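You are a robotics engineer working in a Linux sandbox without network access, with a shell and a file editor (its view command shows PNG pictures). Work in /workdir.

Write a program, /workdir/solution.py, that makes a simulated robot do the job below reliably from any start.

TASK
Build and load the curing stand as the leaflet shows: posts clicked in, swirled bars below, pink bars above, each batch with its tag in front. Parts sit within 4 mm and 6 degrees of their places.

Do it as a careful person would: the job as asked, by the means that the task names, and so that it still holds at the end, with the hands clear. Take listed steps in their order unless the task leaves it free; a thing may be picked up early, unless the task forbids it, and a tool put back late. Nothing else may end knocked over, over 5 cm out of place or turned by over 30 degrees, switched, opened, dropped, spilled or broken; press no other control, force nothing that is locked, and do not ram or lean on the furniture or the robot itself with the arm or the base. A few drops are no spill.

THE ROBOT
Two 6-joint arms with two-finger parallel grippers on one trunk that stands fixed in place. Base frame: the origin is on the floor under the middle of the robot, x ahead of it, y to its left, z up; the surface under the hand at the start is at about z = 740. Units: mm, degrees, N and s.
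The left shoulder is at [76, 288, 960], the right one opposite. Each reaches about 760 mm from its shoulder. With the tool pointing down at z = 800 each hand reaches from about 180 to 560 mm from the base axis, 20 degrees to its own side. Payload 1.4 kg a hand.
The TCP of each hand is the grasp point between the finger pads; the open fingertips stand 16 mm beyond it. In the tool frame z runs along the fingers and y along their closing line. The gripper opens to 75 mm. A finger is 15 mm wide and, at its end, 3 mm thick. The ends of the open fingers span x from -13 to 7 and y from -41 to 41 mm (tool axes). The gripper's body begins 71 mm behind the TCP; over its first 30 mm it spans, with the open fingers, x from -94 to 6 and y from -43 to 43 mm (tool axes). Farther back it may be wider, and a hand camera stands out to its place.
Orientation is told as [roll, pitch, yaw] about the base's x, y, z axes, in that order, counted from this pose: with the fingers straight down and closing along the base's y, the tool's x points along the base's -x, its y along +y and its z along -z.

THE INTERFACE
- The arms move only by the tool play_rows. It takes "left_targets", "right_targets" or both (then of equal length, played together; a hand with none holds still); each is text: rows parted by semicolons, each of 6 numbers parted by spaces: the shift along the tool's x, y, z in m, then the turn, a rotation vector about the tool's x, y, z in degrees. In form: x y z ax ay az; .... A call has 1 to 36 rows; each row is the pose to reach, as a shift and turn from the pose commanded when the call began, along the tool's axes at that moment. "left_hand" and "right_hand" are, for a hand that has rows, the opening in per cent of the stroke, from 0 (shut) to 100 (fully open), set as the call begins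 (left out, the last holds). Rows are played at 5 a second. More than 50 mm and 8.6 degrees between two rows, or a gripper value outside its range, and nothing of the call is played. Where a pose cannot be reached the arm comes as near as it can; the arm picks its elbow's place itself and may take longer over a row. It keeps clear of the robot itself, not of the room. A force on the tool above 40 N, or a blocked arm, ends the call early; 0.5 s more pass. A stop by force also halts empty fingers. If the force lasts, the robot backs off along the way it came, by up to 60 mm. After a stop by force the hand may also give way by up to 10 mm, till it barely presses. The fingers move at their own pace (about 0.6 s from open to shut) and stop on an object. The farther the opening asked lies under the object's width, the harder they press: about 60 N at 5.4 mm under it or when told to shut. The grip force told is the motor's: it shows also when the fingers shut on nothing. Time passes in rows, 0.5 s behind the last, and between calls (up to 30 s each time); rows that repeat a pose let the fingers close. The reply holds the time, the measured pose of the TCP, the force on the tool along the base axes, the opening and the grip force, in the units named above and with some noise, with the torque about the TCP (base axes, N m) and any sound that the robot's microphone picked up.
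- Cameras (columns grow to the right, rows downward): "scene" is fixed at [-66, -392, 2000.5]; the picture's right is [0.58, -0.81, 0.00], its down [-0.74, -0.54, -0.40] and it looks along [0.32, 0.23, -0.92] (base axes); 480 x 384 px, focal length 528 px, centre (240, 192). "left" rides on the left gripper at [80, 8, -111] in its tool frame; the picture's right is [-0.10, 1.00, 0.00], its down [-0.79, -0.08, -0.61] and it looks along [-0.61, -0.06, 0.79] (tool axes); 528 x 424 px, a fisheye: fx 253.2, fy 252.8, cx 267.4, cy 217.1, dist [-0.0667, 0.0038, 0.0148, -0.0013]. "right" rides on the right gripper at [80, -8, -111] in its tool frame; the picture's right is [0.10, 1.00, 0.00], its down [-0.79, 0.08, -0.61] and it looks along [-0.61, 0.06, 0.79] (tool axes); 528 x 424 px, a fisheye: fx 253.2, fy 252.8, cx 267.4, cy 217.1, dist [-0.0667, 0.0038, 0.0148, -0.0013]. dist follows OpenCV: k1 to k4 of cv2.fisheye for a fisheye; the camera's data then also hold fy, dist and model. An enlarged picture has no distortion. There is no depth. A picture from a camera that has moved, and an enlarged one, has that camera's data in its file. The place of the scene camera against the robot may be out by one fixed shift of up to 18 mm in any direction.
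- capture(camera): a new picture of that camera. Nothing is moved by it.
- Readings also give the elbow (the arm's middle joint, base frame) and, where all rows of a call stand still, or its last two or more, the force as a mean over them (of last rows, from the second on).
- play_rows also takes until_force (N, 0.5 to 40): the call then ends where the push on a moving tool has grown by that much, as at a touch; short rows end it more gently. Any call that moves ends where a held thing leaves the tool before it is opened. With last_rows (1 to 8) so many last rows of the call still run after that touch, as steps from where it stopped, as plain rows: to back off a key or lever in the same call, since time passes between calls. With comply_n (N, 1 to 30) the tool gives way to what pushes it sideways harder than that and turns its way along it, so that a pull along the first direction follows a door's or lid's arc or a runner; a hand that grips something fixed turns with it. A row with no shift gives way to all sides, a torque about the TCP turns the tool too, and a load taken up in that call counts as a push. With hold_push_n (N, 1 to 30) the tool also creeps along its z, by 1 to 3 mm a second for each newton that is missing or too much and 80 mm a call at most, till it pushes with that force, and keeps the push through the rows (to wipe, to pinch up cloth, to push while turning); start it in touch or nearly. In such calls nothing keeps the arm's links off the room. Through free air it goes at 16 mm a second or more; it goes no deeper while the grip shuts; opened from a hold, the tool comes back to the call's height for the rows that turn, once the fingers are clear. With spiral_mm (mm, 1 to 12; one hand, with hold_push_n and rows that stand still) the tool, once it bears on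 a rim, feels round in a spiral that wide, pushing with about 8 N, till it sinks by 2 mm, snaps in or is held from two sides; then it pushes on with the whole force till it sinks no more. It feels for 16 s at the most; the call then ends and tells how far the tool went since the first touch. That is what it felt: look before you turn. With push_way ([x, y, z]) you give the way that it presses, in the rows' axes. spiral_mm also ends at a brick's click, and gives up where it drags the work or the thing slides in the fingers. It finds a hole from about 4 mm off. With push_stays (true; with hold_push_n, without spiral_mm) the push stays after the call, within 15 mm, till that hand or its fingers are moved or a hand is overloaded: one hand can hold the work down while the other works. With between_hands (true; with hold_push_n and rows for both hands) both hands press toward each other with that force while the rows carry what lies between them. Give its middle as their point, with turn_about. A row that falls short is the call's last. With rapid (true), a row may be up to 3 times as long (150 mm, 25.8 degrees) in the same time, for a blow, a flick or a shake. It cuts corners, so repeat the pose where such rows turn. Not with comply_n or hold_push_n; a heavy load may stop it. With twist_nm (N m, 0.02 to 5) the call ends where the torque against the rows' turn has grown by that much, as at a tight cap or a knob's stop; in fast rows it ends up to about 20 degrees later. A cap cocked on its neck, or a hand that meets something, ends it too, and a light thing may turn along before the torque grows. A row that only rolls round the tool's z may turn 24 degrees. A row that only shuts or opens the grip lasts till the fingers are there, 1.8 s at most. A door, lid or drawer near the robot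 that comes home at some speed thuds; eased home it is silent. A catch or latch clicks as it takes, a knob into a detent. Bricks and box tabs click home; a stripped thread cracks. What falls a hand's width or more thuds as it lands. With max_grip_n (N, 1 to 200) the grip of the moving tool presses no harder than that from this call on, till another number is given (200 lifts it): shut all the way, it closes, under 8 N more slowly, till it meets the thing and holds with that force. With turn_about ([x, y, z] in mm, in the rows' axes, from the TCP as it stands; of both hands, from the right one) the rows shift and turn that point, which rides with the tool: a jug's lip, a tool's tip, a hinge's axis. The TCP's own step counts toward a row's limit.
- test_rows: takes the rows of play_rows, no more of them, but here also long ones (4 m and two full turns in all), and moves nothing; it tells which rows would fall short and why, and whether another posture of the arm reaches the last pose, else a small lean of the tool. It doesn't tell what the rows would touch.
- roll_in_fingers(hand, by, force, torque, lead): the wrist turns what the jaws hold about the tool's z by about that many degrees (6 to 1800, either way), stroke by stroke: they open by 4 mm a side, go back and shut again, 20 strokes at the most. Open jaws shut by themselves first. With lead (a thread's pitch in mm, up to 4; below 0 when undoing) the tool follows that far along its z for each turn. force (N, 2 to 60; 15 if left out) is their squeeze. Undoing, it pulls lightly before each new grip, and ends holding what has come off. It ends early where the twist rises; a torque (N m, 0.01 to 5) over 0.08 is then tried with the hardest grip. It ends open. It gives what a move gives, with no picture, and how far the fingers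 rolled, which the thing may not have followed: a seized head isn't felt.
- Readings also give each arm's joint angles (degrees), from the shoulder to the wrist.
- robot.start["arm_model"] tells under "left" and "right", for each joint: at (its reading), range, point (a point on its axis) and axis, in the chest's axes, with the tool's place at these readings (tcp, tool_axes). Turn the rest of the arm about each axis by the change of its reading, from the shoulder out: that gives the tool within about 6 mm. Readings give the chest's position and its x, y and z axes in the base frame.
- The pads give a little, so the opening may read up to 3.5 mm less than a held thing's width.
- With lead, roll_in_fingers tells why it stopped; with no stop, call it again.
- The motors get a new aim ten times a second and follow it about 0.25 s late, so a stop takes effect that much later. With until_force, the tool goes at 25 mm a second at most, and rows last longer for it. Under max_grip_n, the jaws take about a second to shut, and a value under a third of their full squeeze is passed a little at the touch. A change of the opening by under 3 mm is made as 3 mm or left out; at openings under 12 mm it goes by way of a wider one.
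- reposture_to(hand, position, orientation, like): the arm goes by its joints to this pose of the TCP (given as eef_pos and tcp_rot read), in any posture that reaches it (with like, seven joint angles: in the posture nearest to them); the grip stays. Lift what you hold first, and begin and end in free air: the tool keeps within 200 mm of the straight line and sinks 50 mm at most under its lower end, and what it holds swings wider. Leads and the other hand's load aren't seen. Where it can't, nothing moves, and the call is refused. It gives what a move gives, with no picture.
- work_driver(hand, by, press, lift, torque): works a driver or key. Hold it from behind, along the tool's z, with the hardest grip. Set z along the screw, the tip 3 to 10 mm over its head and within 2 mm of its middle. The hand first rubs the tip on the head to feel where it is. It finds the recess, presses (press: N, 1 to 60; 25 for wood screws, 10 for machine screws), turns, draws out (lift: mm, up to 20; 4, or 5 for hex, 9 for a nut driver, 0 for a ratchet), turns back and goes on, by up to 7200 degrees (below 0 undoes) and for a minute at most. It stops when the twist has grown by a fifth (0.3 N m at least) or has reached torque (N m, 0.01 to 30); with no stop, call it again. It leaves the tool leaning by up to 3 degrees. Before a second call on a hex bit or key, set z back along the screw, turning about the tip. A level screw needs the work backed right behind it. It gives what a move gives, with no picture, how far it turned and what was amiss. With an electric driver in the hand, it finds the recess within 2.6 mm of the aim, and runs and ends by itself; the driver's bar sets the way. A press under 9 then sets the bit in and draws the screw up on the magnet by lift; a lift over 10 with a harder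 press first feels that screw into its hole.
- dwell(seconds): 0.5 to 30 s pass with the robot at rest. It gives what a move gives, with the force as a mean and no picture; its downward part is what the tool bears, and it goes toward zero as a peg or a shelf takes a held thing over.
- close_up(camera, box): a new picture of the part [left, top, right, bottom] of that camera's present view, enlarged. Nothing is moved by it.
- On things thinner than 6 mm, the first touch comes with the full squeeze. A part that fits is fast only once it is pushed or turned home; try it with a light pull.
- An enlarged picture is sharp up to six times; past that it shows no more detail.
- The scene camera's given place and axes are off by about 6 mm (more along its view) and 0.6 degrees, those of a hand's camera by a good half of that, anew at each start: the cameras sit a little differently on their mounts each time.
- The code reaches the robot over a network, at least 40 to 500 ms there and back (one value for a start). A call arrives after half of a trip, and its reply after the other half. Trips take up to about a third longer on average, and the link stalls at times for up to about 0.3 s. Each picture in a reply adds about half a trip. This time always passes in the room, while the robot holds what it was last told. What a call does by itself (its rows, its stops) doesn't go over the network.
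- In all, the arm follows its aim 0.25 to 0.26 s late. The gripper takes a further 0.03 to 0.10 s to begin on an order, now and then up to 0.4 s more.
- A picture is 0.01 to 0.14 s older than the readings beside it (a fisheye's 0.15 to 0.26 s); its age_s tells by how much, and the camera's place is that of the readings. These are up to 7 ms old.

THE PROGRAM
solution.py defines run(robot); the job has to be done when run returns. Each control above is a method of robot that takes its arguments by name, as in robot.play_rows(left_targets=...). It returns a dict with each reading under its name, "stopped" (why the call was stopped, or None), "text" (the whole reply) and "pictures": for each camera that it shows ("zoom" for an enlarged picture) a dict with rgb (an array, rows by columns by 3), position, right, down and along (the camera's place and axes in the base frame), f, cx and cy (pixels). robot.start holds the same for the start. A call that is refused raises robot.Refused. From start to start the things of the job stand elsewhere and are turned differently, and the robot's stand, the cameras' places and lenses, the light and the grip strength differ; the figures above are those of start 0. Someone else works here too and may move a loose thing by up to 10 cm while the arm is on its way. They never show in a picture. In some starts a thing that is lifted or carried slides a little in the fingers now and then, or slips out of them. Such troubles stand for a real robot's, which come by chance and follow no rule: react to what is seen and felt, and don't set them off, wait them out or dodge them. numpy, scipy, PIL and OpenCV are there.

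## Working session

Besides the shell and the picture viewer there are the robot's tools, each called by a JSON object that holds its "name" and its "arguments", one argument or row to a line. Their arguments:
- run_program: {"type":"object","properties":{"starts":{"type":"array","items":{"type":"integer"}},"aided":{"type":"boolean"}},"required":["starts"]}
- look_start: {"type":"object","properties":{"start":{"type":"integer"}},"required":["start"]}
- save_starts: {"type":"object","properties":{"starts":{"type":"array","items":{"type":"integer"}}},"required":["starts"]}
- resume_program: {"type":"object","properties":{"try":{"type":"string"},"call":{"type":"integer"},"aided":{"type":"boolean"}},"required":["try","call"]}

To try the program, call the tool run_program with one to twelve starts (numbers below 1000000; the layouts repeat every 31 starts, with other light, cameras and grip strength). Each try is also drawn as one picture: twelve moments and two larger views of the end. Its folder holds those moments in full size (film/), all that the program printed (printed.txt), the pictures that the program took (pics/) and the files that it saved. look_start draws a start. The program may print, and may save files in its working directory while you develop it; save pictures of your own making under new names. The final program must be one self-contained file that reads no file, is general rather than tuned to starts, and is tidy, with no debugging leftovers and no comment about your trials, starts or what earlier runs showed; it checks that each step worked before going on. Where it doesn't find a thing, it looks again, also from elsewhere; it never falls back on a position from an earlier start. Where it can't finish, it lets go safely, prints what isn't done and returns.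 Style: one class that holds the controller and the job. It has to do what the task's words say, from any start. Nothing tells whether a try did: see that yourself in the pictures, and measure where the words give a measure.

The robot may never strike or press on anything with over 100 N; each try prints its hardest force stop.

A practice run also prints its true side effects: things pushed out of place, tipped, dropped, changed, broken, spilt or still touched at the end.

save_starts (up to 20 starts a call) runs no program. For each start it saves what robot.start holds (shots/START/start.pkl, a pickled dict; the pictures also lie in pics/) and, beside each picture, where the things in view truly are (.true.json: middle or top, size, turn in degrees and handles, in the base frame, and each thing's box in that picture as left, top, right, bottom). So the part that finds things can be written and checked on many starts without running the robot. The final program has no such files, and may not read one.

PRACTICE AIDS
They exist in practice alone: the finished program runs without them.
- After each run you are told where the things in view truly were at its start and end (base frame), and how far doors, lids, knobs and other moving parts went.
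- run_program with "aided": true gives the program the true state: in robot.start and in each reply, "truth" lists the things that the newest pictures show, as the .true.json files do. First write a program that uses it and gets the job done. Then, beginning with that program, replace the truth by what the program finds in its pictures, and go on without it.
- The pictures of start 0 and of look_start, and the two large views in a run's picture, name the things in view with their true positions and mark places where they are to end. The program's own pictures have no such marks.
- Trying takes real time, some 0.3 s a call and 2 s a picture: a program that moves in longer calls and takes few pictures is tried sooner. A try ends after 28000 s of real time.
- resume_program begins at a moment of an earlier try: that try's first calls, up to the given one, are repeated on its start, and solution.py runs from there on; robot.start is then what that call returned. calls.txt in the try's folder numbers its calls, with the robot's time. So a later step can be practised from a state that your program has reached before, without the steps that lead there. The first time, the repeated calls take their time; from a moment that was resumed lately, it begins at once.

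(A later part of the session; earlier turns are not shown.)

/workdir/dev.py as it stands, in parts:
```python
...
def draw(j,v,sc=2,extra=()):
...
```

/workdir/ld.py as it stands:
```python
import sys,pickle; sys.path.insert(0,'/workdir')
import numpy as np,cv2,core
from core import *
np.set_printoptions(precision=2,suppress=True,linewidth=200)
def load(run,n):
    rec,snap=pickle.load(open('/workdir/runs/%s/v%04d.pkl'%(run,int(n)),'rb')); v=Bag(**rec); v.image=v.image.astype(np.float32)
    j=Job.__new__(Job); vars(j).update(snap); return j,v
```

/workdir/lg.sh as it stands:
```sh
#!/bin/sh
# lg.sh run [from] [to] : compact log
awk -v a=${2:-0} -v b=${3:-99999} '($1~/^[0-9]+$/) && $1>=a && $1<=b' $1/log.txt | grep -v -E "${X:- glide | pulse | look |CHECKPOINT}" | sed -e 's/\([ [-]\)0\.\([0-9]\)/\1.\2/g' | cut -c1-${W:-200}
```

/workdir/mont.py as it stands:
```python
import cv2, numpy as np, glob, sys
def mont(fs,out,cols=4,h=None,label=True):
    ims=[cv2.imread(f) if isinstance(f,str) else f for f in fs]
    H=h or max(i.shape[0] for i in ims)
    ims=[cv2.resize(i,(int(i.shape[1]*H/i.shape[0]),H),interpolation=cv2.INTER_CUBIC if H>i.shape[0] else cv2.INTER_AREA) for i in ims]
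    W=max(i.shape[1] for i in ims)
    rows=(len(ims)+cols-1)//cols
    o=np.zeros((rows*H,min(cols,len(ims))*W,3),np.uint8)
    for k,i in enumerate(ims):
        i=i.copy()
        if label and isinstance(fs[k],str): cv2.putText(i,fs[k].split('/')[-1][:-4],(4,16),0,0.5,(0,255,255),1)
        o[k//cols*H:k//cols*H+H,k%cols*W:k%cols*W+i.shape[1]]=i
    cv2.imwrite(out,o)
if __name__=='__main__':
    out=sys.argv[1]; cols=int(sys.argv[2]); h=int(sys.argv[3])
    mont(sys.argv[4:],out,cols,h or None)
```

{"name": "run_program", "arguments": {
  "starts": [35,36,39,40,63,65]
}}

```text
start 35: the program ran to its end; ended at 946 s after 521 calls; force stops 0; side effects: none; picture: runs/033_start35/film.png
truly, at the start (base frame, mm): bottom slatted shelf middle [417.0, 76.0, 748.0], turned -94.0 degrees; green-ended shelf middle [245.0, 84.0, 748.0], turned -89.0 degrees; swirled soap bar middle [201.0, 346.0, 770.0], turned -86.0 degrees; swirled soap bar middle [253.0, 367.0, 770.0], turned -88.0 degrees; swirled soap bar middle [340.0, 316.0, 770.0], turned -94.0 degrees; swirled soap bar middle [392.0, 358.0, 770.0], turned -83.0 degrees; swirled soap bar middle [459.0, 361.0, 770.0], turned -98.0 degrees; swirled soap bar middle [519.0, 352.0, 770.0], turned -85.0 degrees; batch tag middle [544.0, 212.0, 764.0], turned -93.0 degrees; rose clay soap bar middle [213.0, -150.0, 770.0], turned -86.0 degrees; rose clay soap bar middle [273.0, -226.0, 770.0], turned -84.0 degrees; rose clay soap bar middle [325.0, -175.0, 770.0], turned -90.0 degrees; rose clay soap bar middle [389.0, -185.0, 770.0], turned -70.0 degrees; rose clay soap bar middle [455.0, -212.0, 770.0], turned -101.0 degrees; rose clay soap bar middle [545.0, -199.0, 770.0], turned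 -103.0 degrees; batch tag middle [532.0, -57.0, 764.0], turned -93.0 degrees
truly, at the end (base frame, mm): bottom slatted shelf middle [417.0, 75.0, 748.0], turned -94.0 degrees; green-ended shelf middle [245.0, 84.0, 748.0], turned -89.0 degrees; swirled soap bar middle [194.0, 346.0, 770.0], turned -88.0 degrees; swirled soap bar middle [414.0, -43.0, 778.0], turned -4.0 degrees; swirled soap bar middle [418.0, 3.0, 778.0], turned -5.0 degrees; swirled soap bar middle [392.0, 361.0, 770.0], turned -83.0 degrees; swirled soap bar middle [459.0, 361.0, 770.0], turned -98.0 degrees; swirled soap bar middle [519.0, 352.0, 770.0], turned -85.0 degrees; batch tag middle [544.0, 212.0, 764.0], turned -93.0 degrees; rose clay soap bar middle [213.0, -150.0, 770.0], turned -86.0 degrees; rose clay soap bar middle [273.0, -226.0, 770.0], turned -84.0 degrees; rose clay soap bar middle [325.0, -175.0, 770.0], turned -90.0 degrees; rose clay soap bar middle [389.0, -185.0, 770.0], turned -70.0 degrees; rose clay soap bar middle [455.0, -212.0, 770.0], turned -101.0 degrees; rose clay soap bar middle [545.0, -199.0, 770.0], turned -103.0 degrees; batch tag middle [532.0, -57.0, 764.0], turned -93.0 degrees
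Stopped because the swirled bar does not go in. Not in place: swirled bar (4), swirl tag (1), post (4), green shelf (1), pink bar (6), rose tag (1).

start 36: the program ran to its end; ended at 1664 s after 897 calls; force stops 0; side effects: none; picture: runs/033_start36/film.png
truly, at the start (base frame, mm): bottom slatted shelf middle [415.0, -75.0, 748.0], turned -88.0 degrees; green-ended shelf middle [241.0, -55.0, 748.0], turned -90.0 degrees; swirled soap bar middle [206.0, 214.0, 770.0], turned -107.0 degrees; swirled soap bar middle [270.0, 175.0, 770.0], turned -88.0 degrees; swirled soap bar middle [327.0, 211.0, 770.0], turned -77.0 degrees; swirled soap bar middle [390.0, 211.0, 770.0], turned -93.0 degrees; swirled soap bar middle [458.0, 203.0, 770.0], turned -84.0 degrees; swirled soap bar middle [540.0, 148.0, 770.0], turned -85.0 degrees; batch tag middle [531.0, 52.0, 764.0], turned -89.0 degrees; rose clay soap bar middle [206.0, -312.0, 770.0], turned -98.0 degrees; rose clay soap bar middle [257.0, -355.0, 770.0], turned -91.0 degrees; rose clay soap bar middle [323.0, -336.0, 770.0], turned -80.0 degrees; rose clay soap bar middle [404.0, -325.0, 770.0], turned -94.0 degrees; rose clay soap bar middle [461.0, -348.0, 770.0], turned -85.0 degrees; rose clay soap bar middle [594.0, -321.0, 770.0], turned -102.0 degrees; batch tag middle [534.0, -218.0, 764.0], turned -89.0 degrees
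truly, at the end (base frame, mm): bottom slatted shelf middle [416.0, -75.0, 748.0], turned -87.0 degrees; green-ended shelf middle [415.0, -76.0, 851.0], turned -87.0 degrees; swirled soap bar middle [429.0, -193.0, 778.0], turned 3.0 degrees; swirled soap bar middle [426.0, -146.0, 778.0], turned -177.0 degrees; swirled soap bar middle [424.0, -97.0, 778.0], turned 4.0 degrees; swirled soap bar middle [424.0, -49.0, 778.0], turned 3.0 degrees; swirled soap bar middle [421.0, -3.0, 778.0], turned 3.0 degrees; swirled soap bar middle [420.0, 44.0, 778.0], turned 3.0 degrees; batch tag middle [359.0, -77.0, 763.0], turned -87.0 degrees; rose clay soap bar middle [417.0, 44.0, 880.0], turned 4.0 degrees; rose clay soap bar middle [419.0, -3.0, 880.0], turned 3.0 degrees; rose clay soap bar middle [421.0, -51.0, 880.0], turned 4.0 degrees; rose clay soap bar middle [425.0, -99.0, 880.0], turned 3.0 degrees; rose clay soap bar middle [427.0, -147.0, 880.0], turned -176.0 degrees; rose clay soap bar middle [432.0, -194.0, 880.0], turned 3.0 degrees; batch tag middle [274.0, 175.0, 741.0], turned -21.0 degrees
Stopped because the fingers missed the rose tag. Not in place: rose tag (1).

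start 39: the program ran to its end; ended at 1160 s after 657 calls; force stops 0; side effects: none; picture: runs/033_start39/film.png
truly, at the start (base frame, mm): bottom slatted shelf middle [422.0, 80.0, 748.0], turned -91.0 degrees; green-ended shelf middle [240.0, 82.0, 748.0], turned -91.0 degrees; swirled soap bar middle [209.0, 319.0, 770.0], turned -78.0 degrees; swirled soap bar middle [266.0, 348.0, 770.0], turned -87.0 degrees; swirled soap bar middle [322.0, 323.0, 770.0], turned -83.0 degrees; swirled soap bar middle [401.0, 369.0, 770.0], turned -88.0 degrees; swirled soap bar middle [450.0, 326.0, 770.0], turned -86.0 degrees; swirled soap bar middle [525.0, 344.0, 770.0], turned -100.0 degrees; batch tag middle [558.0, 204.0, 764.0], turned -96.0 degrees; rose clay soap bar middle [207.0, -153.0, 770.0], turned -101.0 degrees; rose clay soap bar middle [263.0, -180.0, 770.0], turned -90.0 degrees; rose clay soap bar middle [327.0, -212.0, 770.0], turned -100.0 degrees; rose clay soap bar middle [397.0, -187.0, 770.0], turned -91.0 degrees; rose clay soap bar middle [457.0, -193.0, 770.0], turned -86.0 degrees; rose clay soap bar middle [529.0, -164.0, 770.0], turned -56.0 degrees; batch tag middle [530.0, -65.0, 764.0], turned -96.0 degrees
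truly, at the end (base frame, mm): bottom slatted shelf middle [422.0, 80.0, 748.0], turned -91.0 degrees; green-ended shelf middle [422.0, 80.0, 851.0], turned -91.0 degrees; swirled soap bar middle [427.0, -39.0, 778.0], turned 179.0 degrees; swirled soap bar middle [430.0, 9.0, 778.0], turned -1.0 degrees; swirled soap bar middle [428.0, 56.0, 778.0], turned -1.0 degrees; swirled soap bar middle [429.0, 103.0, 778.0], turned -1.0 degrees; swirled soap bar middle [434.0, 152.0, 778.0], turned -1.0 degrees; swirled soap bar middle [430.0, 201.0, 778.0], turned 179.0 degrees; batch tag middle [365.0, 82.0, 763.0], turned -91.0 degrees; rose clay soap bar middle [207.0, -153.0, 770.0], turned -101.0 degrees; rose clay soap bar middle [263.0, -180.0, 770.0], turned -90.0 degrees; rose clay soap bar middle [327.0, -212.0, 770.0], turned -100.0 degrees; rose clay soap bar middle [397.0, -187.0, 770.0], turned -91.0 degrees; rose clay soap bar middle [457.0, -193.0, 770.0], turned -86.0 degrees; rose clay soap bar middle [529.0, -164.0, 770.0], turned -56.0 degrees; batch tag middle [387.0, -284.0, 758.0], turned -91.0 degrees
Stopped because the pink bar is not where it was. Not in place: pink bar (6), rose tag (1).

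start 40: the program ran to its end; ended at 1328 s after 1210 calls; force stops 0; side effects: none; picture: runs/033_start40/film.png
truly, at the start (base frame, mm): bottom slatted shelf middle [470.0, -122.0, 748.0], turned -89.0 degrees; green-ended shelf middle [285.0, -132.0, 748.0], turned -89.0 degrees; swirled soap bar middle [267.0, 124.0, 770.0], turned -101.0 degrees; swirled soap bar middle [330.0, 137.0, 770.0], turned -82.0 degrees; swirled soap bar middle [380.0, 111.0, 770.0], turned -92.0 degrees; swirled soap bar middle [434.0, 165.0, 770.0], turned -90.0 degrees; swirled soap bar middle [492.0, 130.0, 770.0], turned -103.0 degrees; swirled soap bar middle [590.0, 153.0, 770.0], turned -91.0 degrees; batch tag middle [607.0, 32.0, 764.0], turned -96.0 degrees; rose clay soap bar middle [246.0, -363.0, 770.0], turned -98.0 degrees; rose clay soap bar middle [323.0, -402.0, 770.0], turned -77.0 degrees; rose clay soap bar middle [386.0, -363.0, 770.0], turned -96.0 degrees; rose clay soap bar middle [451.0, -382.0, 770.0], turned -92.0 degrees; rose clay soap bar middle [511.0, -398.0, 770.0], turned -89.0 degrees; rose clay soap bar middle [626.0, -367.0, 770.0], turned -107.0 degrees; batch tag middle [578.0, -237.0, 764.0], turned -96.0 degrees
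truly, at the end (base frame, mm): bottom slatted shelf middle [447.0, -145.0, 748.0], turned -101.0 degrees; green-ended shelf middle [280.0, -131.0, 748.0], turned -90.0 degrees; swirled soap bar middle [252.0, 109.0, 770.0], turned -101.0 degrees; swirled soap bar middle [332.0, 143.0, 770.0], turned -82.0 degrees; swirled soap bar middle [380.0, 111.0, 770.0], turned -92.0 degrees; swirled soap bar middle [434.0, 165.0, 770.0], turned -90.0 degrees; swirled soap bar middle [492.0, 130.0, 770.0], turned -103.0 degrees; swirled soap bar middle [590.0, 153.0, 770.0], turned -91.0 degrees; batch tag middle [607.0, 32.0, 764.0], turned -96.0 degrees; rose clay soap bar middle [246.0, -363.0, 770.0], turned -98.0 degrees; rose clay soap bar middle [323.0, -402.0, 770.0], turned -77.0 degrees; rose clay soap bar middle [386.0, -363.0, 770.0], turned -96.0 degrees; rose clay soap bar middle [451.0, -382.0, 770.0], turned -92.0 degrees; rose clay soap bar middle [511.0, -398.0, 770.0], turned -89.0 degrees; rose clay soap bar middle [626.0, -367.0, 770.0], turned -107.0 degrees; batch tag middle [578.0, -237.0, 764.0], turned -96.0 degrees
Stopped because the bottom shelf is not where it was. Not in place: swirled bar (6), swirl tag (1), post (4), green shelf (1), pink bar (6), rose tag (1).

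start 63: the program ran to its end; ended at 1530 s after 820 calls; force stops 0; side effects: none; picture: runs/033_start63/film.png
truly, at the start (base frame, mm): bottom slatted shelf middle [462.0, 35.0, 748.0], turned -91.0 degrees; green-ended shelf middle [298.0, 43.0, 748.0], turned -89.0 degrees; swirled soap bar middle [253.0, 281.0, 770.0], turned -87.0 degrees; swirled soap bar middle [304.0, 302.0, 770.0], turned -85.0 degrees; swirled soap bar middle [357.0, 305.0, 770.0], turned -94.0 degrees; swirled soap bar middle [441.0, 302.0, 770.0], turned -87.0 degrees; swirled soap bar middle [513.0, 286.0, 770.0], turned -93.0 degrees; swirled soap bar middle [576.0, 265.0, 770.0], turned -69.0 degrees; batch tag middle [580.0, 167.0, 764.0], turned -89.0 degrees; rose clay soap bar middle [253.0, -215.0, 770.0], turned -79.0 degrees; rose clay soap bar middle [320.0, -257.0, 770.0], turned -110.0 degrees; rose clay soap bar middle [379.0, -215.0, 770.0], turned -92.0 degrees; rose clay soap bar middle [435.0, -237.0, 770.0], turned -80.0 degrees; rose clay soap bar middle [511.0, -218.0, 770.0], turned -85.0 degrees; rose clay soap bar middle [585.0, -241.0, 770.0], turned -98.0 degrees; batch tag middle [585.0, -103.0, 764.0], turned -89.0 degrees
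truly, at the end (base frame, mm): bottom slatted shelf middle [460.0, 34.0, 748.0], turned -91.0 degrees; green-ended shelf middle [460.0, 34.0, 851.0], turned -91.0 degrees; swirled soap bar middle [467.0, -86.0, 778.0], turned -1.0 degrees; swirled soap bar middle [468.0, -38.0, 778.0], turned -1.0 degrees; swirled soap bar middle [469.0, 11.0, 778.0], turned -1.0 degrees; swirled soap bar middle [469.0, 59.0, 778.0], turned -1.0 degrees; swirled soap bar middle [470.0, 106.0, 778.0], turned -1.0 degrees; swirled soap bar middle [473.0, 154.0, 778.0], turned -1.0 degrees; batch tag middle [403.0, 36.0, 763.0], turned -92.0 degrees; rose clay soap bar middle [471.0, 155.0, 880.0], turned -1.0 degrees; rose clay soap bar middle [468.0, 107.0, 880.0], turned -1.0 degrees; rose clay soap bar middle [469.0, 58.0, 880.0], turned 179.0 degrees; rose clay soap bar middle [467.0, 10.0, 880.0], turned 179.0 degrees; rose clay soap bar middle [466.0, -37.0, 880.0], turned 180.0 degrees; rose clay soap bar middle [467.0, -85.0, 880.0], turned 179.0 degrees; batch tag middle [403.0, 36.0, 865.0], turned -91.0 degrees
The stand is built and loaded.

start 65: the program ran to its end; ended at 1561 s after 911 calls; force stops 0; side effects: none; picture: runs/033_start65/film.png
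truly, at the start (base frame, mm): bottom slatted shelf middle [472.0, -29.0, 748.0], turned -88.0 degrees; green-ended shelf middle [302.0, -31.0, 748.0], turned -93.0 degrees; swirled soap bar middle [266.0, 224.0, 770.0], turned -100.0 degrees; swirled soap bar middle [328.0, 269.0, 770.0], turned -96.0 degrees; swirled soap bar middle [382.0, 224.0, 770.0], turned -97.0 degrees; swirled soap bar middle [439.0, 209.0, 770.0], turned -95.0 degrees; swirled soap bar middle [510.0, 244.0, 770.0], turned -95.0 degrees; swirled soap bar middle [581.0, 239.0, 770.0], turned -73.0 degrees; batch tag middle [601.0, 110.0, 764.0], turned -90.0 degrees; rose clay soap bar middle [263.0, -299.0, 770.0], turned -95.0 degrees; rose clay soap bar middle [329.0, -301.0, 770.0], turned -87.0 degrees; rose clay soap bar middle [384.0, -318.0, 770.0], turned -91.0 degrees; rose clay soap bar middle [430.0, -266.0, 770.0], turned -89.0 degrees; rose clay soap bar middle [481.0, -302.0, 770.0], turned -94.0 degrees; rose clay soap bar middle [553.0, -279.0, 770.0], turned -106.0 degrees; batch tag middle [603.0, -160.0, 764.0], turned -90.0 degrees
truly, at the end (base frame, mm): bottom slatted shelf middle [470.0, -28.0, 748.0], turned -88.0 degrees; green-ended shelf middle [469.0, -27.0, 851.0], turned -88.0 degrees; swirled soap bar middle [480.0, -148.0, 778.0], turned -178.0 degrees; swirled soap bar middle [479.0, -99.0, 778.0], turned 2.0 degrees; swirled soap bar middle [480.0, -53.0, 778.0], turned 2.0 degrees; swirled soap bar middle [478.0, -3.0, 778.0], turned -178.0 degrees; swirled soap bar middle [475.0, 45.0, 778.0], turned -179.0 degrees; swirled soap bar middle [477.0, 90.0, 778.0], turned 1.0 degrees; batch tag middle [412.0, -29.0, 763.0], turned -88.0 degrees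; rose clay soap bar middle [474.0, 94.0, 880.0], turned 2.0 degrees; rose clay soap bar middle [475.0, 45.0, 880.0], turned 2.0 degrees; rose clay soap bar middle [477.0, -3.0, 880.0], turned -178.0 degrees; rose clay soap bar middle [477.0, -51.0, 880.0], turned -178.0 degrees; rose clay soap bar middle [480.0, -99.0, 880.0], turned 2.0 degrees; rose clay soap bar middle [480.0, -147.0, 880.0], turned -178.0 degrees; batch tag middle [412.0, -28.0, 865.0], turned -88.0 degrees
The stand is built and loaded.
```

```bash
cd /workdir; python3 st.py runs/033_start35 runs/033_start40 | cut -c1-260; K=zzz python3 st.py runs/033_start36 runs/033_start39 runs/033_start63 runs/033_start65 | cut -c1-260
```

```text
runs/033_start35
 23 swirb8L t20 t51 L4 p6 | in  | dn  | res  TROUBLE the fingers do not pass the swirled bar
 42 swirb8L t10 t50 L4 p5 | in  | dn  | res  TROUBLE the fingers missed the swirled bar
 61 swirb8L t10 t60 L4 p9 | in  | dn  | res  SHORT SHORT SHORT SHORT SHORT SHORT SHORT TROUBLE the fingers missed the swirled bar
 88 swirb8L t0 t48 L4 p2 | in  | dn  | res  SHORT SHORT TROUBLE the fingers missed the swirled bar
 106 swirb8L t10 t24 L1 p0 | in  | dn  | res  
 109 swirb12L t10 t89 L5 p14 | in -0.6,1.9,-7 | dn -0 | res -1,2,-1 0.95 
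 142 swirb8L t0 t15 L1 p0 | in  | dn  | res  
 144 swirb7L t10 t75 L4 p5 | in -1.2,0.5,-3 | dn -2 | res -1,-0,-1 0.91 
 167 swirb8L t0 t18 L1 p0 | in  | dn  | res  
 169 swirb11L t10 t457 L62 p83 | in -1.1,0.2,-2 -1.1,0.2,-2 -1.1,0.1,-2 -0.6,0.0,-2 -0.5,-0.1,-2 -0.4,-0.2,-2 -0.1,-0.2,-2 -0.1,-0.2,-2 -0.0,-0.3,-2 0.7,0.7,-2 0.7,0.7,-2 0.8,0.7,-2 -1.2,0.6,-2 -1.2,0.6,-2 -1.2,0.6,-2 0.1,-0.5,-2 0.1,-0.4,-2 0.1,-0.5,-2 -0.3,1
runs/033_start40
 23 swirb7R t10 t1270 L179 p524 | in -0.5,-1.0,-3 -1.0,-0.7,-2 -1.8,-0.8,-4 -1.5,-0.9,-2 -1.3,-0.9,-2 -1.1,-1.0,-2 -0.5,0.9,-2 -0.4,0.9,-2 -0.5,0.9,-2 -1.8,0.1,-2 -1.6,0.0,-2 -1.6,0.0,-2 0.5,-0.8,-2 0.5,-0.9,-2 0.7,-0.9,-2 -1.3,1.0,-2 -1.4,1.1,-2 -1.1,1.1,-2 -
runs/033_start36
 26 swirb12L t35 t86 L6 p7 | in -0.8,0.8,-7 | dn -1 | res 6,1,-8 0.78 TROUBLE the swirled bar sits badly
 57 swirb12R t10 t25 L4 p0 | in  | dn  | res  TROUBLE the swirled bar is not where it was
 68 swirb12R t10 t34 L4 p0 | in  | dn  | res  TROUBLE the swirled bar is not where it was
 78 swirb12R t10 t42 L4 p1 | in  | dn  | res  TROUBLE the fingers missed the swirled bar
 452 post5R t29 t11 L2 p0 | in  | dn  | res  TROUBLE the post is not where it was
 590 pinkb15R t28 t34 L4 p0 | in  | dn  | res  TROUBLE the pink bar is not where it was
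 600 pinkb15R t20 t33 L4 p0 | in  | dn  | res  TROUBLE the pink bar is not where it was
 733 pinkb18R t10 t22 L4 p0 | in  | dn  | res  TROUBLE the pink bar is not where it was
 770 roset20R t20 t37 L5 p1 | in  | dn  | res  TROUBLE the fingers missed the rose tag
 789 roset20R t20 t43 L5 p8 | in  | dn  | res  TROUBLE the fingers missed the rose tag
 812 roset20R t20 t53 L5 p9 | in  | dn  | res  TROUBLE the fingers missed the rose tag
 840 roset20R t20 t40 L5 p5 | in  | dn  | res  TROUBLE the fingers missed the rose tag
 863 roset20R t20 t36 L5 p3 | in  | dn  | res  TROUBLE the fingers missed the rose tag
 884 roset20R t20 t30 L1 p5 | in  | dn  | res  TROUBLE the fingers missed the rose tag
runs/033_start39
 596 pinkb18L t35 t28 L4 p0 | in  | dn  | res  TROUBLE the pink bar is not where it was
 606 pinkb18L t28 t34 L4 p0 | in  | dn  | res  TROUBLE the pink bar is not where it was
 617 pinkb18L t28 t33 L4 p0 | in  | dn  | res  TROUBLE the pink bar is not where it was
 628 pinkb18L t28 t33 L4 p0 | in  | dn  | res  TROUBLE the pink bar is not where it was
 639 pinkb18L t35 t33 L4 p0 | in  | dn  | res  TROUBLE the pink bar is not where it was
 650 pinkb18L t28 t28 L1 p0 | in  | dn  | res  TROUBLE the pink bar is not where it was
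runs/033_start63
runs/033_start65
```

```bash
cd /workdir; X=' glide | pulse |CHECKPOINT' W=170 sh lg.sh runs/033_start35 10 110
```

```text
10 23 look left [363.6 290.4 912.1] jump [1.06 -.20 .43 -.09 .20 .21] b1.00 g1.00 r0.86
12 27 look left [241.4 290.1 917.6] jump [-.05 -.40 -.60 .09 .15 -.11] b1.00 g1.00 r0.88
12 27 bar swirled bar .96 [247.0 366.7] -87.69
12 27 bar swirled bar .91 [385.3 359.0] -82.78
12 27 bar swirled bar .90 [513.0 354.8] -84.42
12 27 bar swirled bar .90 [452.9 363.2] 82.24
12 27 bar swirled bar .89 [194.7 344.2] -85.29
12 27 bar swirled bar .89 [334.2 316.2] -93.37
15 40 look right [322.4 -170.9 985.6] jump [5.0 6.9 .39 1.30 -2.88 -2.18] b0.99 g1.00 r0.99
17 46 look right [464.8 11.8 928.7] jump [-3.6 3.7 -5.5 -.28 .26 .37] b1.00 r0.95
19 52 look right [469.1 -187.1 912.0] jump [2.20 -.02 .80 -.14 -.24 -.05] b0.99 g0.94 r1.00
21 56 look right [366.3 -134.6 912.4] jump [-3.3 -4.2 -1.32 -.32 .03 -.47] b0.98 g1.00 r1.00
23 59 look right [245.8 -132.9 914.1] jump [-1.81 -.40 .17 -.29 .26 -.07] b1.00 g0.99 r0.87
23 59 bar pink bar .87 [395.8 -179.7] -68.91
23 59 bar pink bar .84 [219.0 -147.8] -84.30
23 59 bar pink bar .81 [552.7 -188.9] 75.49
23 59 bar pink bar .73 [280.0 -222.2] -83.03
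23 59 bar pink bar .72 [462.0 -204.3] 79.96
23 59 bar pink bar .72 [331.8 -170.1] -88.50
23 59 plan swirled bar 8 left turn 180 0 tilt 20.00 lean 14 at [-20.0 .00 22.0] open 44 spare 4
27 82 look left [200.5 318.6 836.9] jump [.67 -1.89 -.08 -.29 -.51 -.04] g1.00
27 82 follow swirled bar 8 [-1.01 4.4 -.41 -.00 .07 .34] .93
27 82 follow swirled bar 12 [-.61 3.4 .19 -.05 .00 .05] .93
28 84 trim left 4.2y* .7y [-.33 1.03 -.19 .08 .07 .11] st [.05 -.02 -.02 .00 -.01 -.10]
34 92 trim left 11.9z* 13.9z* 14.0z* 14.1z* 14.0z* [-3.7 1.46 27.6 .32 2.76 -.21] st [.16 .48 .48 .50 .25 .09]
34 92 at grasp [-4.0 1.39 27.8 .28 2.79 -.22]
35 94 TROUBLE the fingers do not pass the swirled bar
38 104 look left [289.2 353.9 982.3] jump [-1.52 1.81 1.78 .09 .07 -.24] b1.00 g1.00 r1.00
40 107 look left [289.1 443.1 982.4] jump [1.01 .29 .00 -.21 -.29 .04] b1.00 g1.00 r1.00
42 110 look left [289.8 259.7 985.3] jump [-.67 .66 -.75 .37 .23 .20] b1.00 g1.00 r1.00
42 110 refound swirled bar .96 [.31 -1.36 .49 .52 -.01 -.33]
42 110 plan swirled bar 8 left turn 180 0 tilt 10.00 lean 21 at [-20.0 .00 22.0] open 48 spare 4
45 129 look left [199.3 321.9 836.9] jump [.92 -2.42 -.29 -.33 -.08 .08] g1.00
45 129 follow swirled bar 8 [-.66 .91 -.89 .19 .20 .16] .94
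45 129 follow swirled bar 12 [-.37 .11 .06 -.03 .02 .36] .97
47 132 trim left 2.0y* 4.1x* .6z [.36 -.32 -1.93 -.39 .67 .35] st [.08 .38 .48 .50 .05 -.06]
51 138 trim left 1.3x 1.0x 1.0x .8z [-.79 -.48 1.66 -.16 .23 -.13] st [.08 .38 .48 .60 .16 .00]
51 138 at grasp [-.80 -.49 1.68 -.17 .23 -.13]
52 140 closed 31.70 25.60
54 144 TROUBLE the fingers missed the swirled bar
57 154 look left [289.2 353.0 984.4] jump [-1.14 2.92 .86 .07 .09 .09] b1.00 g1.00 r1.00
59 156 look left [287.9 439.7 984.3] jump [.77 -.99 .22 -.17 -.36 -.26] b1.00 g1.00 r1.00
61 160 look left [290.0 260.0 985.6] jump [-.66 .35 -.80 .40 .28 .15] b1.00 g1.00 r1.00
61 160 refound swirled bar .96 [-2.53 -1.07 .89 -.19 -.19 -1.30]
61 160 plan swirled bar 8 left turn 180 0 tilt 10.00 lean 21 at [.00 .00 22.0] open 48 spare 2
64 181 look left [198.4 344.2 839.6] jump [.59 -2.36 -.28 -.32 -.06 -.04] g1.00
64 181 follow swirled bar 8 [-.58 .55 -.81 .22 .10 .03] .92
64 181 follow swirled bar 12 [.10 -.49 -.34 .24 .08 .06] .94
68 186 trim left 2.4x* 1.1x 1.6x* 1.6x* .5z [.54 -.45 -1.53 -.20 .25 -.15] st [.10 .19 .29 .20 .01 -.03]
72 192 SHORT 3 ["n: row 1 (row 1: the arm would meet the robot's body; short by 5.0 mm and 1.0 degrees)"]
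73 193 SHORT 1 ["n: row 1 (row 1: the arm would meet the robot's body; short by 4.0 mm and 1.0 degrees)"]
74 194 SHORT 3 ["n: row 1 (row 1: the arm would meet the robot's body; short by 16.0 mm and 4.0 degrees)"]
75 194 SHORT 1 ["n: row 1 (row 1: the arm would meet the robot's body; short by 4.0 mm and 1.0 degrees)"]
76 195 SHORT 3 ["n: row 1 (row 1: the arm would meet the robot's body; short by 19.0 mm and 4.0 degrees)"]
77 196 SHORT 1 ["n: row 1 (row 1: the arm would meet the robot's body; short by 4.0 mm and 1.0 degrees)"]
77 196 trim left 2.7x* 2.2x* 4.4x* 4.0x* 3.8x* [3.6 .28 1.50 .14 -.58 -.10] st [.26 .49 .39 .15 .01 -.01]
77 196 at grasp [3.5 .33 1.48 .15 -.57 -.09]
78 199 closed 32.40 25.50
80 202 SHORT 6 ["n: row 4 (row 4: the arm would meet the robot's body; short by 12.0 mm and .0 degrees)"]
81 203 TROUBLE the fingers missed the swirled bar
84 213 look left [290.4 354.2 990.6] jump [-1.04 2.97 .90 .13 .03 .11] b1.00 g1.00 r1.00
86 216 look left [290.2 439.8 983.1] jump [.34 -.59 .25 -.19 -.06 -.32] b1.00 g1.00 r1.00
88 220 look left [291.6 260.6 985.2] jump [.02 -.79 -.87 .11 .12 .13] b1.00 g1.00 r1.00
88 220 refound swirled bar .94 [-.78 -.54 .81 -.22 -.10 -.58]
88 220 plan swirled bar 8 left turn 180 0 tilt .00 lean 21 at [-20.0 .00 22.0] open 44 spare 2
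91 240 look left [196.2 324.8 838.9] jump [.61 -1.18 -.00 -.03 -.14 .10] g1.00
91 240 follow swirled bar 8 [-.19 .39 -.85 .15 .15 -.08] .94
91 240 follow swirled bar 12 [.59 .14 -.23 .19 .06 .16] .94
91 240 trim left .5x [.86 -.27 .49 .11 -.10 .87] st [.26 .49 .39 .15 .01 -.01]
93 244 SHORT 3 ["n: row 1 (row 1: the arm would meet the robot's body; short by 4.0 mm and 1.0 degrees)"]
95 246 SHORT 3 ["n: row 1 (row 1: the arm would meet the robot's body; short by 4.0 mm and 2.0 degrees)"]
96 246 trim left 2.6y* 1.2y .7x [-.63 -.30 -.44 -.12 .42 -.22] st [.36 .59 .43 .15 .13 .04]
96 246 at grasp [-.60 -.29 -.41 -.13 .42 -.22]
97 249 closed 31.70 26.00
99 252 TROUBLE the fingers missed the swirled bar
102 262 look left [288.2 350.5 983.4] jump [-1.04 2.30 .76 .08 .05 .24] b1.00 g1.00 r1.00
104 265 look left [288.6 441.0 984.5] jump [.94 -.19 -.02 -.05 -.14 -.41] b1.00 g1.00 r1.00
106 268 look left [290.6 257.6 983.1] jump [-.41 -.97 -.83 .08 .13 .10] b1.00 g1.00 r1.00
106 268 refound swirled bar .93 [-2.50 -.14 .85 -.23 -.15 -.21]
106 268 plan swirled bar 8 left turn 180 0 tilt 10.00 lean 21 at [-20.0 .00 22.0] open 44 spare .50
109 292 look left [196.2 324.2 840.3] jump [.68 -1.71 -.23 -.18 -.00 -.10] g1.00
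109 292 follow swirled bar 8 [-.35 .94 -1.06 .18 .17 -.20] .92
109 292 follow swirled bar 12 [-.13 .83 -.12 .10 .03 .46] .90
109 292 plan swirled bar 12 left turn 0 0 tilt 10.00 lean 0 at [.00 .00 13.0] open 44 spare 8
```

```bash
cd /workdir; X='CHECKPOINT' W=220 sh lg.sh runs/033_start35 27 35; ls runs/033_start35/film | head -20; sed -n 27,36p runs/033_start35/calls.txt | cut -c1-250
```

```text
27 82 look left [200.5 318.6 836.9] jump [.67 -1.89 -.08 -.29 -.51 -.04] g1.00
27 82 follow swirled bar 8 [-1.01 4.4 -.41 -.00 .07 .34] .93
27 82 follow swirled bar 12 [-.61 3.4 .19 -.05 .00 .05] .93
28 84   pulse [1.50 .33 -.25 .00 .49 -1.20] [2.30 .50 -.30 -.10 .50 -1.90]
28 84 trim left 4.2y* .7y [-.33 1.03 -.19 .08 .07 .11] st [.05 -.02 -.02 .00 -.01 -.10]
29 86 glide left [-6.0 .16 23.6 .12 2.86 -.28] q [3.8 3.3 149.6 41.1 19.5 92.9] [.15 3.2 3.3 -9.4 -.29 .08] [-1.00 1.00 1.00 -1.00 -1.00 1.00]
30 87   pulse [.00 .48 .54 -1.50 -.06 .07] [.10 -.70 -.60 .90 .20 -.20]
31 88   pulse [-.03 .53 .61 -1.50 -.09 .10] [.10 .00 -.10 .10 .00 .10]
32 90   pulse [-.04 .51 .61 -1.50 -.10 .08] [.00 .00 .00 .10 .00 .10]
33 91   pulse [-.05 .52 .60 -1.50 -.09 .07] [.10 .10 .00 -.10 .00 -.10]
34 92   pulse [-.04 .51 .61 -1.50 -.09 .07] [-.10 .20 -.20 .00 .00 .00]
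34 92 trim left 11.9z* 13.9z* 14.0z* 14.1z* 14.0z* [-3.7 1.46 27.6 .32 2.76 -.21] st [.16 .48 .48 .50 .25 .09]
34 92 at grasp [-4.0 1.39 27.8 .28 2.79 -.22]
35 94 glide left [.97 -.77 -3.6 -.32 -.03 .17] q [3.8 -5.1 144.8 54.2 19.5 92.9] [-.15 -.71 -.26 1.05 .41 .08] [.00 -1.00 -1.00 1.00 -1.00 1.00]
35 94 TROUBLE the fingers do not pass the swirled bar
00_0s.png
01_27s.png
02_59s.png
03_110s.png
04_144s.png
05_193s.png
06_245s.png
07_350s.png
08_458s.png
09_652s.png
10_804s.png
11_946s.png
27 82.2 s capture
28 83.7 s play_rows
29 85.8 s play_rows
30 87.1 s play_rows
31 88.4 s play_rows
32 89.7 s play_rows
33 90.9 s play_rows
34 92.2 s play_rows
35 93.7 s play_rows
36 96.2 s play_rows
```

View /workdir/runs/033_start35/o0027.jpg

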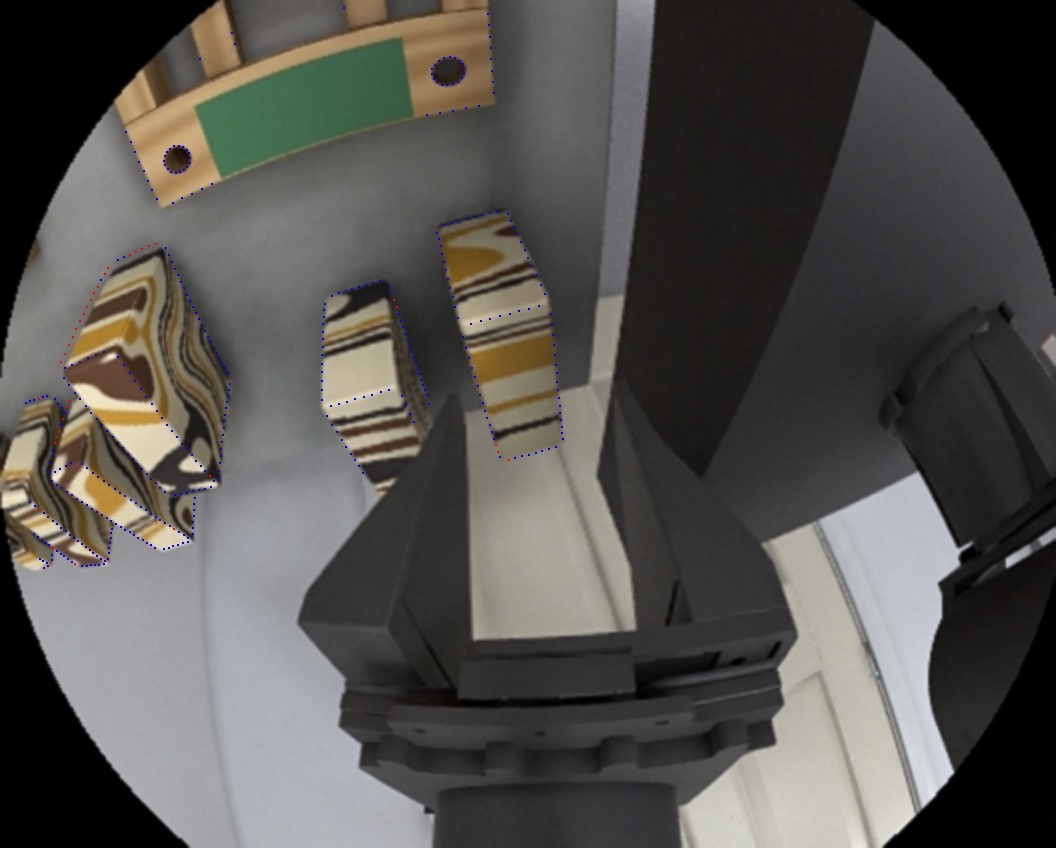

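```bash
cd /workdir; cat > leans.py <<'EOF'
import sys,re
for run in sys.argv[1:]:
    cur=None
    for l in open(run+'/log.txt'):
        w=l.split()
        if len(w)<3: continue
        if w[2]=='plan':
            lean=float(w[w.index('lean')+1]); cur=[run[5:],w[0],w[3],w[5],'t',w[w.index('tilt')+1],'lean',lean,' '.join(w[w.index('at')+1:])] if abs(lean)>=7 and 'bar' in l else None; n=0
        if cur and w[2]=='closed': cur+=['closed',w[3]]
        if cur and w[2]=='grip' and 'closed' in cur: print(*cur,'grip',' '.join(w[5:])); cur=None
EOF
python3 leans.py runs/03[013]_*; grep -h closed runs/033_start63/log.txt | awk '{printf "%s/%s ", $4,$5}'
```

```text
030_start4 23 swirled 9 t 20.00 lean 14.0 [0.00 0.00 22.0] open 44 spare 4 closed 27.90 grip [-4.0 -0.07 -4.0 0.09 2.28 0.00] 0.86
030_start5 50 swirled 10 t 35.00 lean -7.0 [0.00 0.00 13.0] open 41 spare 2.50 closed 27.80 grip [-0.07 -0.08 -1.29 0.07 0.01 -0.13] 0.95
030_start6 23 swirled 9 t 20.00 lean 7.0 [0.00 0.00 13.0] open 44 spare 8 closed 27.70 grip [-3.0 -0.10 -1.92 0.17 1.97 -0.23] 0.91
030_start7 26 swirled 7 t 10.00 lean 14.0 [0.00 0.00 22.0] open 44 spare 4 closed 27.60 grip [3.2 -0.01 -2.99 -0.10 3.4 -0.03] 0.93
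030_start8 28 swirled 10 t 10.00 lean 14.0 [0.00 0.00 13.0] open 44 spare 2.50 closed 27.70 grip [3.9 -0.10 -3.1 0.16 -1.98 -0.15] 0.97
031_start33 29 swirled 12 t 20.00 lean -21.0 [20.0 0.00 22.0] open 48 spare 2 closed 27.80 grip [0.20 -0.18 1.12 0.22 -0.79 0.14] 0.92
031_start37 23 swirled 9 t 20.00 lean 7.0 [0.00 0.00 13.0] open 44 spare 8 closed 27.70 grip [-0.09 -0.16 1.31 -0.22 2.09 0.19] 0.95
031_start38 26 swirled 7 t 10.00 lean 14.0 [0.00 0.00 22.0] open 44 spare 4 closed 27.80 grip [-1.71 -0.14 2.37 -0.15 -1.47 0.11] 0.93
031_start38 1104 pink 13 t 28.00 lean -7.0 [0.00 0.00 13.0] open 41 spare 2.50 closed 27.80 grip [-0.96 -0.24 0.80 0.11 -0.99 0.12] 0.89
033_start36 26 swirled 12 t 35.00 lean -7.0 [0.00 0.00 13.0] open 44 spare 2.50 closed 27.90 grip [-0.01 -0.22 0.00 0.17 -0.03 0.18] 0.89
033_start36 611 pink 15 t 20.00 lean -14.0 [0.00 0.00 22.0] open 44 spare 4 closed 27.90 grip [0.27 -0.08 1.07 0.40 -1.25 -0.03] 0.88
033_start36 742 pink 18 t 10.00 lean 7.0 [0.00 0.00 13.0] open 44 spare 8 closed 27.50 grip [1.35 -0.04 1.18 0.04 -1.04 0.06] 0.78
033_start39 28 swirled 10 t 10.00 lean 14.0 [0.00 0.00 13.0] open 44 spare 2.50 closed 27.80 grip [0.06 0.03 -0.09 0.12 0.02 -0.13] 0.84
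033_start63 545 pink 17 t 35.00 lean 14.0 [0.00 0.00 13.0] open 48 spare 8 closed 27.80 grip [-0.61 0.02 1.05 0.05 -0.97 0.02] 0.74
033_start65 646 pink 13 t 35.00 lean 14.0 [0.00 0.00 13.0] open 48 spare 5 closed 27.60 grip [0.93 0.01 -6.4 0.24 -1.33 -0.03] 0.79
27.80/27.40 27.80/26.80 27.80/27.40 27.80/27.70 27.80/27.40 27.80/27.40 50.30/15.40 50.70/11.70 14.40/55.20 14.40/54.80 14.40/55.00 14.80/54.90 15.90/54.70 27.80/27.30 27.80/28.40 27.80/27.40 27.80/27.20 27.80/27.00 27.80/27.60 49.60/10.40 
```

```bash
cd /workdir; X=' glide | pulse |CHECKPOINT| look ' W=170 sh lg.sh runs/033_start35 169 215;  X=' glide | pulse |CHECKPOINT| look ' W=170 sh lg.sh runs/033_start40 23 75
```

```text
169 489 follow swirled bar 8 [-.23 -.21 .11 .01 .10 -.02] .89
169 489 plan swirled bar 11 left turn 0 0 tilt 10.00 lean 0 at [.00 .00 13.0] open 44 spare 8
172 531 follow swirled bar 11 [-.05 -2.55 -.81 .05 -.02 -.29] .95
172 531 follow swirled bar 9 [-.17 .15 -1.33 .06 -.08 .37] .93
174 534 trim left 2.5y* 2.1x* .5y [.32 -.71 1.40 .09 .11 .07] st [.06 -.10 -.19 .02 -.02 -.36]
178 540 trim left 1.1y* 1.3y* 1.2y .8x [.73 .22 1.22 -.16 -.25 .23] st [.06 .04 -.09 .12 -.02 -.36]
178 540 at grasp [.71 .23 1.21 -.16 -.25 .23]
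179 543 closed 27.70 27.30
184 554 grip swirled bar [-.13 -.05 .20 .01 -.10 .12] .97
184 554 miss [.19 -1.87 -6.6 -.15 .69 -.12]
186 557 trim left 2.7y* 1.6y .8x [.54 .57 -1.10 -.40 .33 .21] st [.06 -.02 -.09 .06 -.06 -.36]
187 557 grip swirled bar [.01 -.01 -.00 .10 -.00 .07] .95
187 557 miss [.24 2.07 1.83 .10 -.29 -.09]
189 560 trim left 3.0y 1.1x .7z [-.90 .07 -1.70 .39 .27 .18] st [.06 -.02 -.09 .03 -.04 -.36]
190 560 grip swirled bar [-.01 .04 .02 .00 -.01 .03] .96
190 560 miss [.48 .03 1.77 -.34 -.31 -.20]
192 562 grip swirled bar [-.10 -.13 .14 -.05 -.05 -.11] .94
192 562 in [-1.38 .20 -2.22 .38 .29 .06] seen [-1.13 .23 -1.71 .31 .27 .09] [-3.1 1.20 3.2]
194 564 grip swirled bar [.02 -.05 -.02 -.04 .02 -.06] .96
194 564 in [-1.27 .36 -2.45 .34 .31 .10] seen [-1.10 .16 -1.77 .25 .30 .04] [-2.80 1.60 3.1]
196 567 grip swirled bar [.01 -.04 -.01 .02 .00 -.03] .94
196 567 in [-1.35 .11 -2.46 .35 .32 -.03] seen [-1.08 .12 -1.80 .24 .32 .01] [-4.5 3.8 3.4]
198 569 grip swirled bar [.09 .11 -.13 .05 .07 .04] .95
198 569 miss [.30 .12 -3.3 .12 .19 -.06]
199 571 trim left 1.3z* .6y [-.14 -.15 -.34 -.22 -.19 .04] st [.06 .07 -.19 -.07 -.04 -.36]
200 571 grip swirled bar [-.00 .04 .01 .03 -.01 .07] .95
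200 571 miss [-.49 .56 -.66 .16 .34 -.14]
202 573 grip swirled bar [-.08 -.10 .09 .00 .16 -.13] .95
202 573 in [-.72 .03 -2.79 .14 .39 .01] seen [-.61 .01 -1.79 .13 .28 .02] [-6.9 4.7 1.60]
204 575 grip swirled bar [.00 -.01 -.02 .02 .03 -.09] .94
204 575 in [-.58 .05 -3.1 .27 .62 -.06] seen [-.49 -.07 -2.00 .28 .52 -.07] [-9.3 4.6 1.40]
206 578 grip swirled bar [.01 -.10 -.02 -.03 -.00 -.01] .97
206 578 in [-.53 -.25 -3.1 .24 .82 -.07] seen [-.41 -.22 -2.12 .29 .68 -.07] [-6.0 3.1 2.00]
208 580 grip swirled bar [.00 .05 .01 .06 .00 .02] .95
208 580 miss [.57 -.54 3.2 -.52 -.92 .05]
209 582 trim left 1.3z* .6x [1.08 .13 .63 .01 .34 .05] st [.06 .14 -.09 .03 -.04 -.36]
210 582 grip swirled bar [.04 .02 -.05 -.05 .02 .04] .95
210 582 miss [-.43 -.01 -1.32 .00 -.25 .01]
212 584 grip swirled bar [-.04 -.06 .04 -.05 -.00 -.04] .95
212 584 in [-.30 .25 -3.3 .33 .73 -.09] seen [-.15 -.19 -2.12 .21 .68 -.02] [-4.7 3.4 .70]
214 586 grip swirled bar [-.00 -.02 .00 .02 -.00 -.03] .96
214 586 in [-.30 .13 -3.4 .35 .73 -.13] seen [-.12 -.23 -2.14 .23 .69 -.05] [-2.30 2.40 3.2]
23 58 bar pink bar .99 [446.5 -378.5] -91.71
23 58 bar pink bar .99 [621.6 -362.9] 73.08
23 58 bar pink bar .97 [381.3 -360.5] 83.96
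23 58 bar pink bar .96 [317.8 -399.1] -76.82
23 58 bar pink bar .96 [241.4 -360.5] 82.39
23 58 bar pink bar .91 [506.6 -394.5] -89.29
23 58 plan swirled bar 7 right turn 0 0 tilt 10.00 lean 0 at [.00 .00 13.0] open 44 spare 8
26 69 follow swirled bar 7 [-1.75 .05 -.07 .21 -.00 .45] .94
26 69 follow swirled bar 9 [-.94 -.28 -.53 .16 -.02 .13] .91
29 73 trim right 3.0y* 1.5y* 1.5y* .7x [1.06 .46 .91 .21 .04 -.10] st [.16 -.05 -.20 -.12 -.04 -.01]
31 76 trim right 1.3x* .9z [-.77 .43 -1.79 -.05 .14 .10] st [.16 .03 -.20 -.12 -.04 -.01]
31 76 at grasp [-.77 .38 -1.79 -.06 .14 .10]
32 78 closed 27.80 31.10
36 88 grip swirled bar [-.10 -.11 .10 -.12 .05 .18] .91
36 88 miss [1.69 -.30 -8.5 -.27 .11 .03]
38 91 trim right 3.4z* 1.4z* .6y [-.63 -.48 -1.25 -.04 .17 .21] st [.16 -.00 -.30 -.22 -.03 .09]
39 91 grip swirled bar [.05 .18 -.09 .09 -.01 -.05] .92
39 91 miss [-1.74 .75 2.52 .02 .02 -.07]
41 94 trim right 1.9x* 1.1y .7z [-.40 -.21 -1.73 -.03 .18 .17] st [.16 .05 -.30 -.19 .06 .12]
42 94 grip swirled bar [-.02 .13 .01 .12 .00 -.08] .89
42 94 miss [-.10 .81 1.51 -.08 -.17 .01]
44 96 grip swirled bar [.06 -.10 -.08 .08 .10 .02] .86
44 96 in [-1.31 -.89 -3.1 .09 .42 .01] seen [-.45 -.98 -2.56 .14 .31 -.00] [-3.9 -1.50 2.10]
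45 98 down [1.15 .35 2.61 .05 -.47 .10] [2.60 .20 5.2]
46 99 down [2.02 .64 .90 .07 -.87 .00] [1.10 .90 5.7]
47 99 grip swirled bar [.43 -.12 -.15 -.27 5.9 .25] .86
47 99 seen [3.4 -.80 2.05 -.07 5.0 .18]
49 101 grip swirled bar [-.06 .29 -.04 -.12 .81 .04] .84
49 101 miss [5.8 1.54 -1.41 .40 -6.7 -.22]
51 104 grip swirled bar [.09 -.24 -.08 -.13 -.02 .34] .84
51 104 miss [5.3 .19 -6.3 -.00 -.52 -.51]
56 110 trim right 5.8x* 2.1x 1.2x 1.4y 1.1y .5z [.46 -.63 1.31 .69 .16 .03] st [.16 .14 -.37 -.20 .15 .14]
57 110 grip swirled bar [.17 -.29 -.08 -.14 -.05 .30] .84
57 110 miss [-1.56 -2.01 -1.61 -.43 .38 -.49]
60 114 trim right 2.9y 1.9x 1.4y .7w [.42 .19 1.25 -.34 -.11 .43] st [.16 .14 -.37 -.04 .18 .14]
61 114 grip swirled bar [-.01 .16 -.01 .06 -.00 -.05] .85
61 114 miss [.16 .71 -1.24 .20 .03 -.39]
63 116 grip swirled bar [-.02 .05 .00 -.00 -.02 .11] .83
63 116 in [-1.47 -.20 -2.41 -.28 .47 .55] seen [-1.03 -.67 -1.88 -.26 .38 .49] [-.20 .00 2.10]
65 118 grip swirled bar [.02 .02 -.05 -.00 .04 .06] .83
65 118 in [-2.22 -.18 -4.3 -.30 .81 .61] seen [-1.75 -.77 -3.5 -.28 .68 .54] [-2.50 -.20 3.4]
66 119 down [.07 -1.85 2.18 -.07 -.07 -.03] [2.20 1.40 5.3]
67 121 down [.84 .82 .99 -.06 -.47 .27] [1.10 -1.10 5.7]
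68 121 grip swirled bar [-.06 .19 .39 -.20 6.1 .04] .74
68 121 seen [1.59 -.92 2.54 -.24 5.5 .13]
70 123 grip swirled bar [.16 -.09 -.17 .03 .11 .08] .76
70 123 miss [7.1 1.36 -1.92 .34 -6.5 -.24]
72 125 grip swirled bar [-.24 .10 .15 .08 .15 -.14] .75
72 125 miss [6.1 1.63 -3.7 -.03 -1.08 .04]
```

```bash
cd /workdir; cat gc.py; ls runs/033_start40/v00[2-4]*; python3 - <<'EOF'
from ld import *
from mont import mont
from dev import draw
ims=[]
for run,n in (('033_start40',26),('033_start40',33),('033_start40',44),('033_start35',172),('033_start35',180),('033_start35',194)):
    j,v=load(run,n)
    for p in j.parts: p.stripes=None
    im=draw(j,v,3)[150:1050,440:1160]; cv2.imwrite('v/t%d.png'%len(ims),im); ims.append(im)
cv2.imwrite('v/m.jpg',cv2.resize(np.vstack([np.hstack(ims[:3]),np.hstack(ims[3:])]),None,fx=.75,fy=.75,interpolation=cv2.INTER_AREA))
EOF
```

```text
"""gc.py HALF SCALE run:n,n -> v/m.jpg crops round the held part with its outline"""
from ld import *
half,sc=int(sys.argv[1]),float(sys.argv[2]); tiles=[]
for a in sys.argv[3:]:
    run,ns=a.split(':')
    for n in ns.split(','):
        j,v=load(run,n); part=j.held(v.hand); T=v.tool@part.grip
        u=pixels_of(v,apply(T,(-10,0,0))); x0,y0=(u-half).astype(int)
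        g=np.clip(255*(v.image/255)**.8,0,255).astype(np.uint8)
        im=cv2.warpAffine(g[:,:,::-1].copy(),np.float32([[sc,0,-x0*sc+(sc-1)/2],[0,sc,-y0*sc+(sc-1)/2]]),(int(1.4*half*sc)+int(.3*half*sc),int(2*half*sc)),flags=cv2.INTER_CUBIC)
        rows=j.showing(v,part,T); w=borne_out(j.scan(v,rows,T,2)[0])
        for q,ww in zip(pixels_of(v,apply(T,rows[:,:3])),w):
            x,y=((q-(x0,y0)+.5)*sc).astype(int); im[y-1:y+1,x-1:x+1]=(255,255,0) if ww>.4 else (0,0,255)
        im=im[:,int(.3*half*sc):].copy(); cv2.putText(im,n,(4,16),0,.5,(0,255,255),1); tiles.append(im)
c=min(max(1,1600//tiles[0].shape[1]),len(tiles))
while len(tiles)%c: tiles.append(0*tiles[0])
cv2.imwrite('v/m.jpg',np.vstack([np.hstack(tiles[i:i+c]) for i in range(0,len(tiles),c)]),[1,92])
runs/033_start40/v0021.pkl
runs/033_start40/v0023.pkl
runs/033_start40/v0026.pkl
runs/033_start40/v0033.pkl
runs/033_start40/v0036.pkl
runs/033_start40/v0039.pkl
runs/033_start40/v0042.pkl
runs/033_start40/v0044.pkl
runs/033_start40/v0047.pkl
runs/033_start40/v0049.pkl
```

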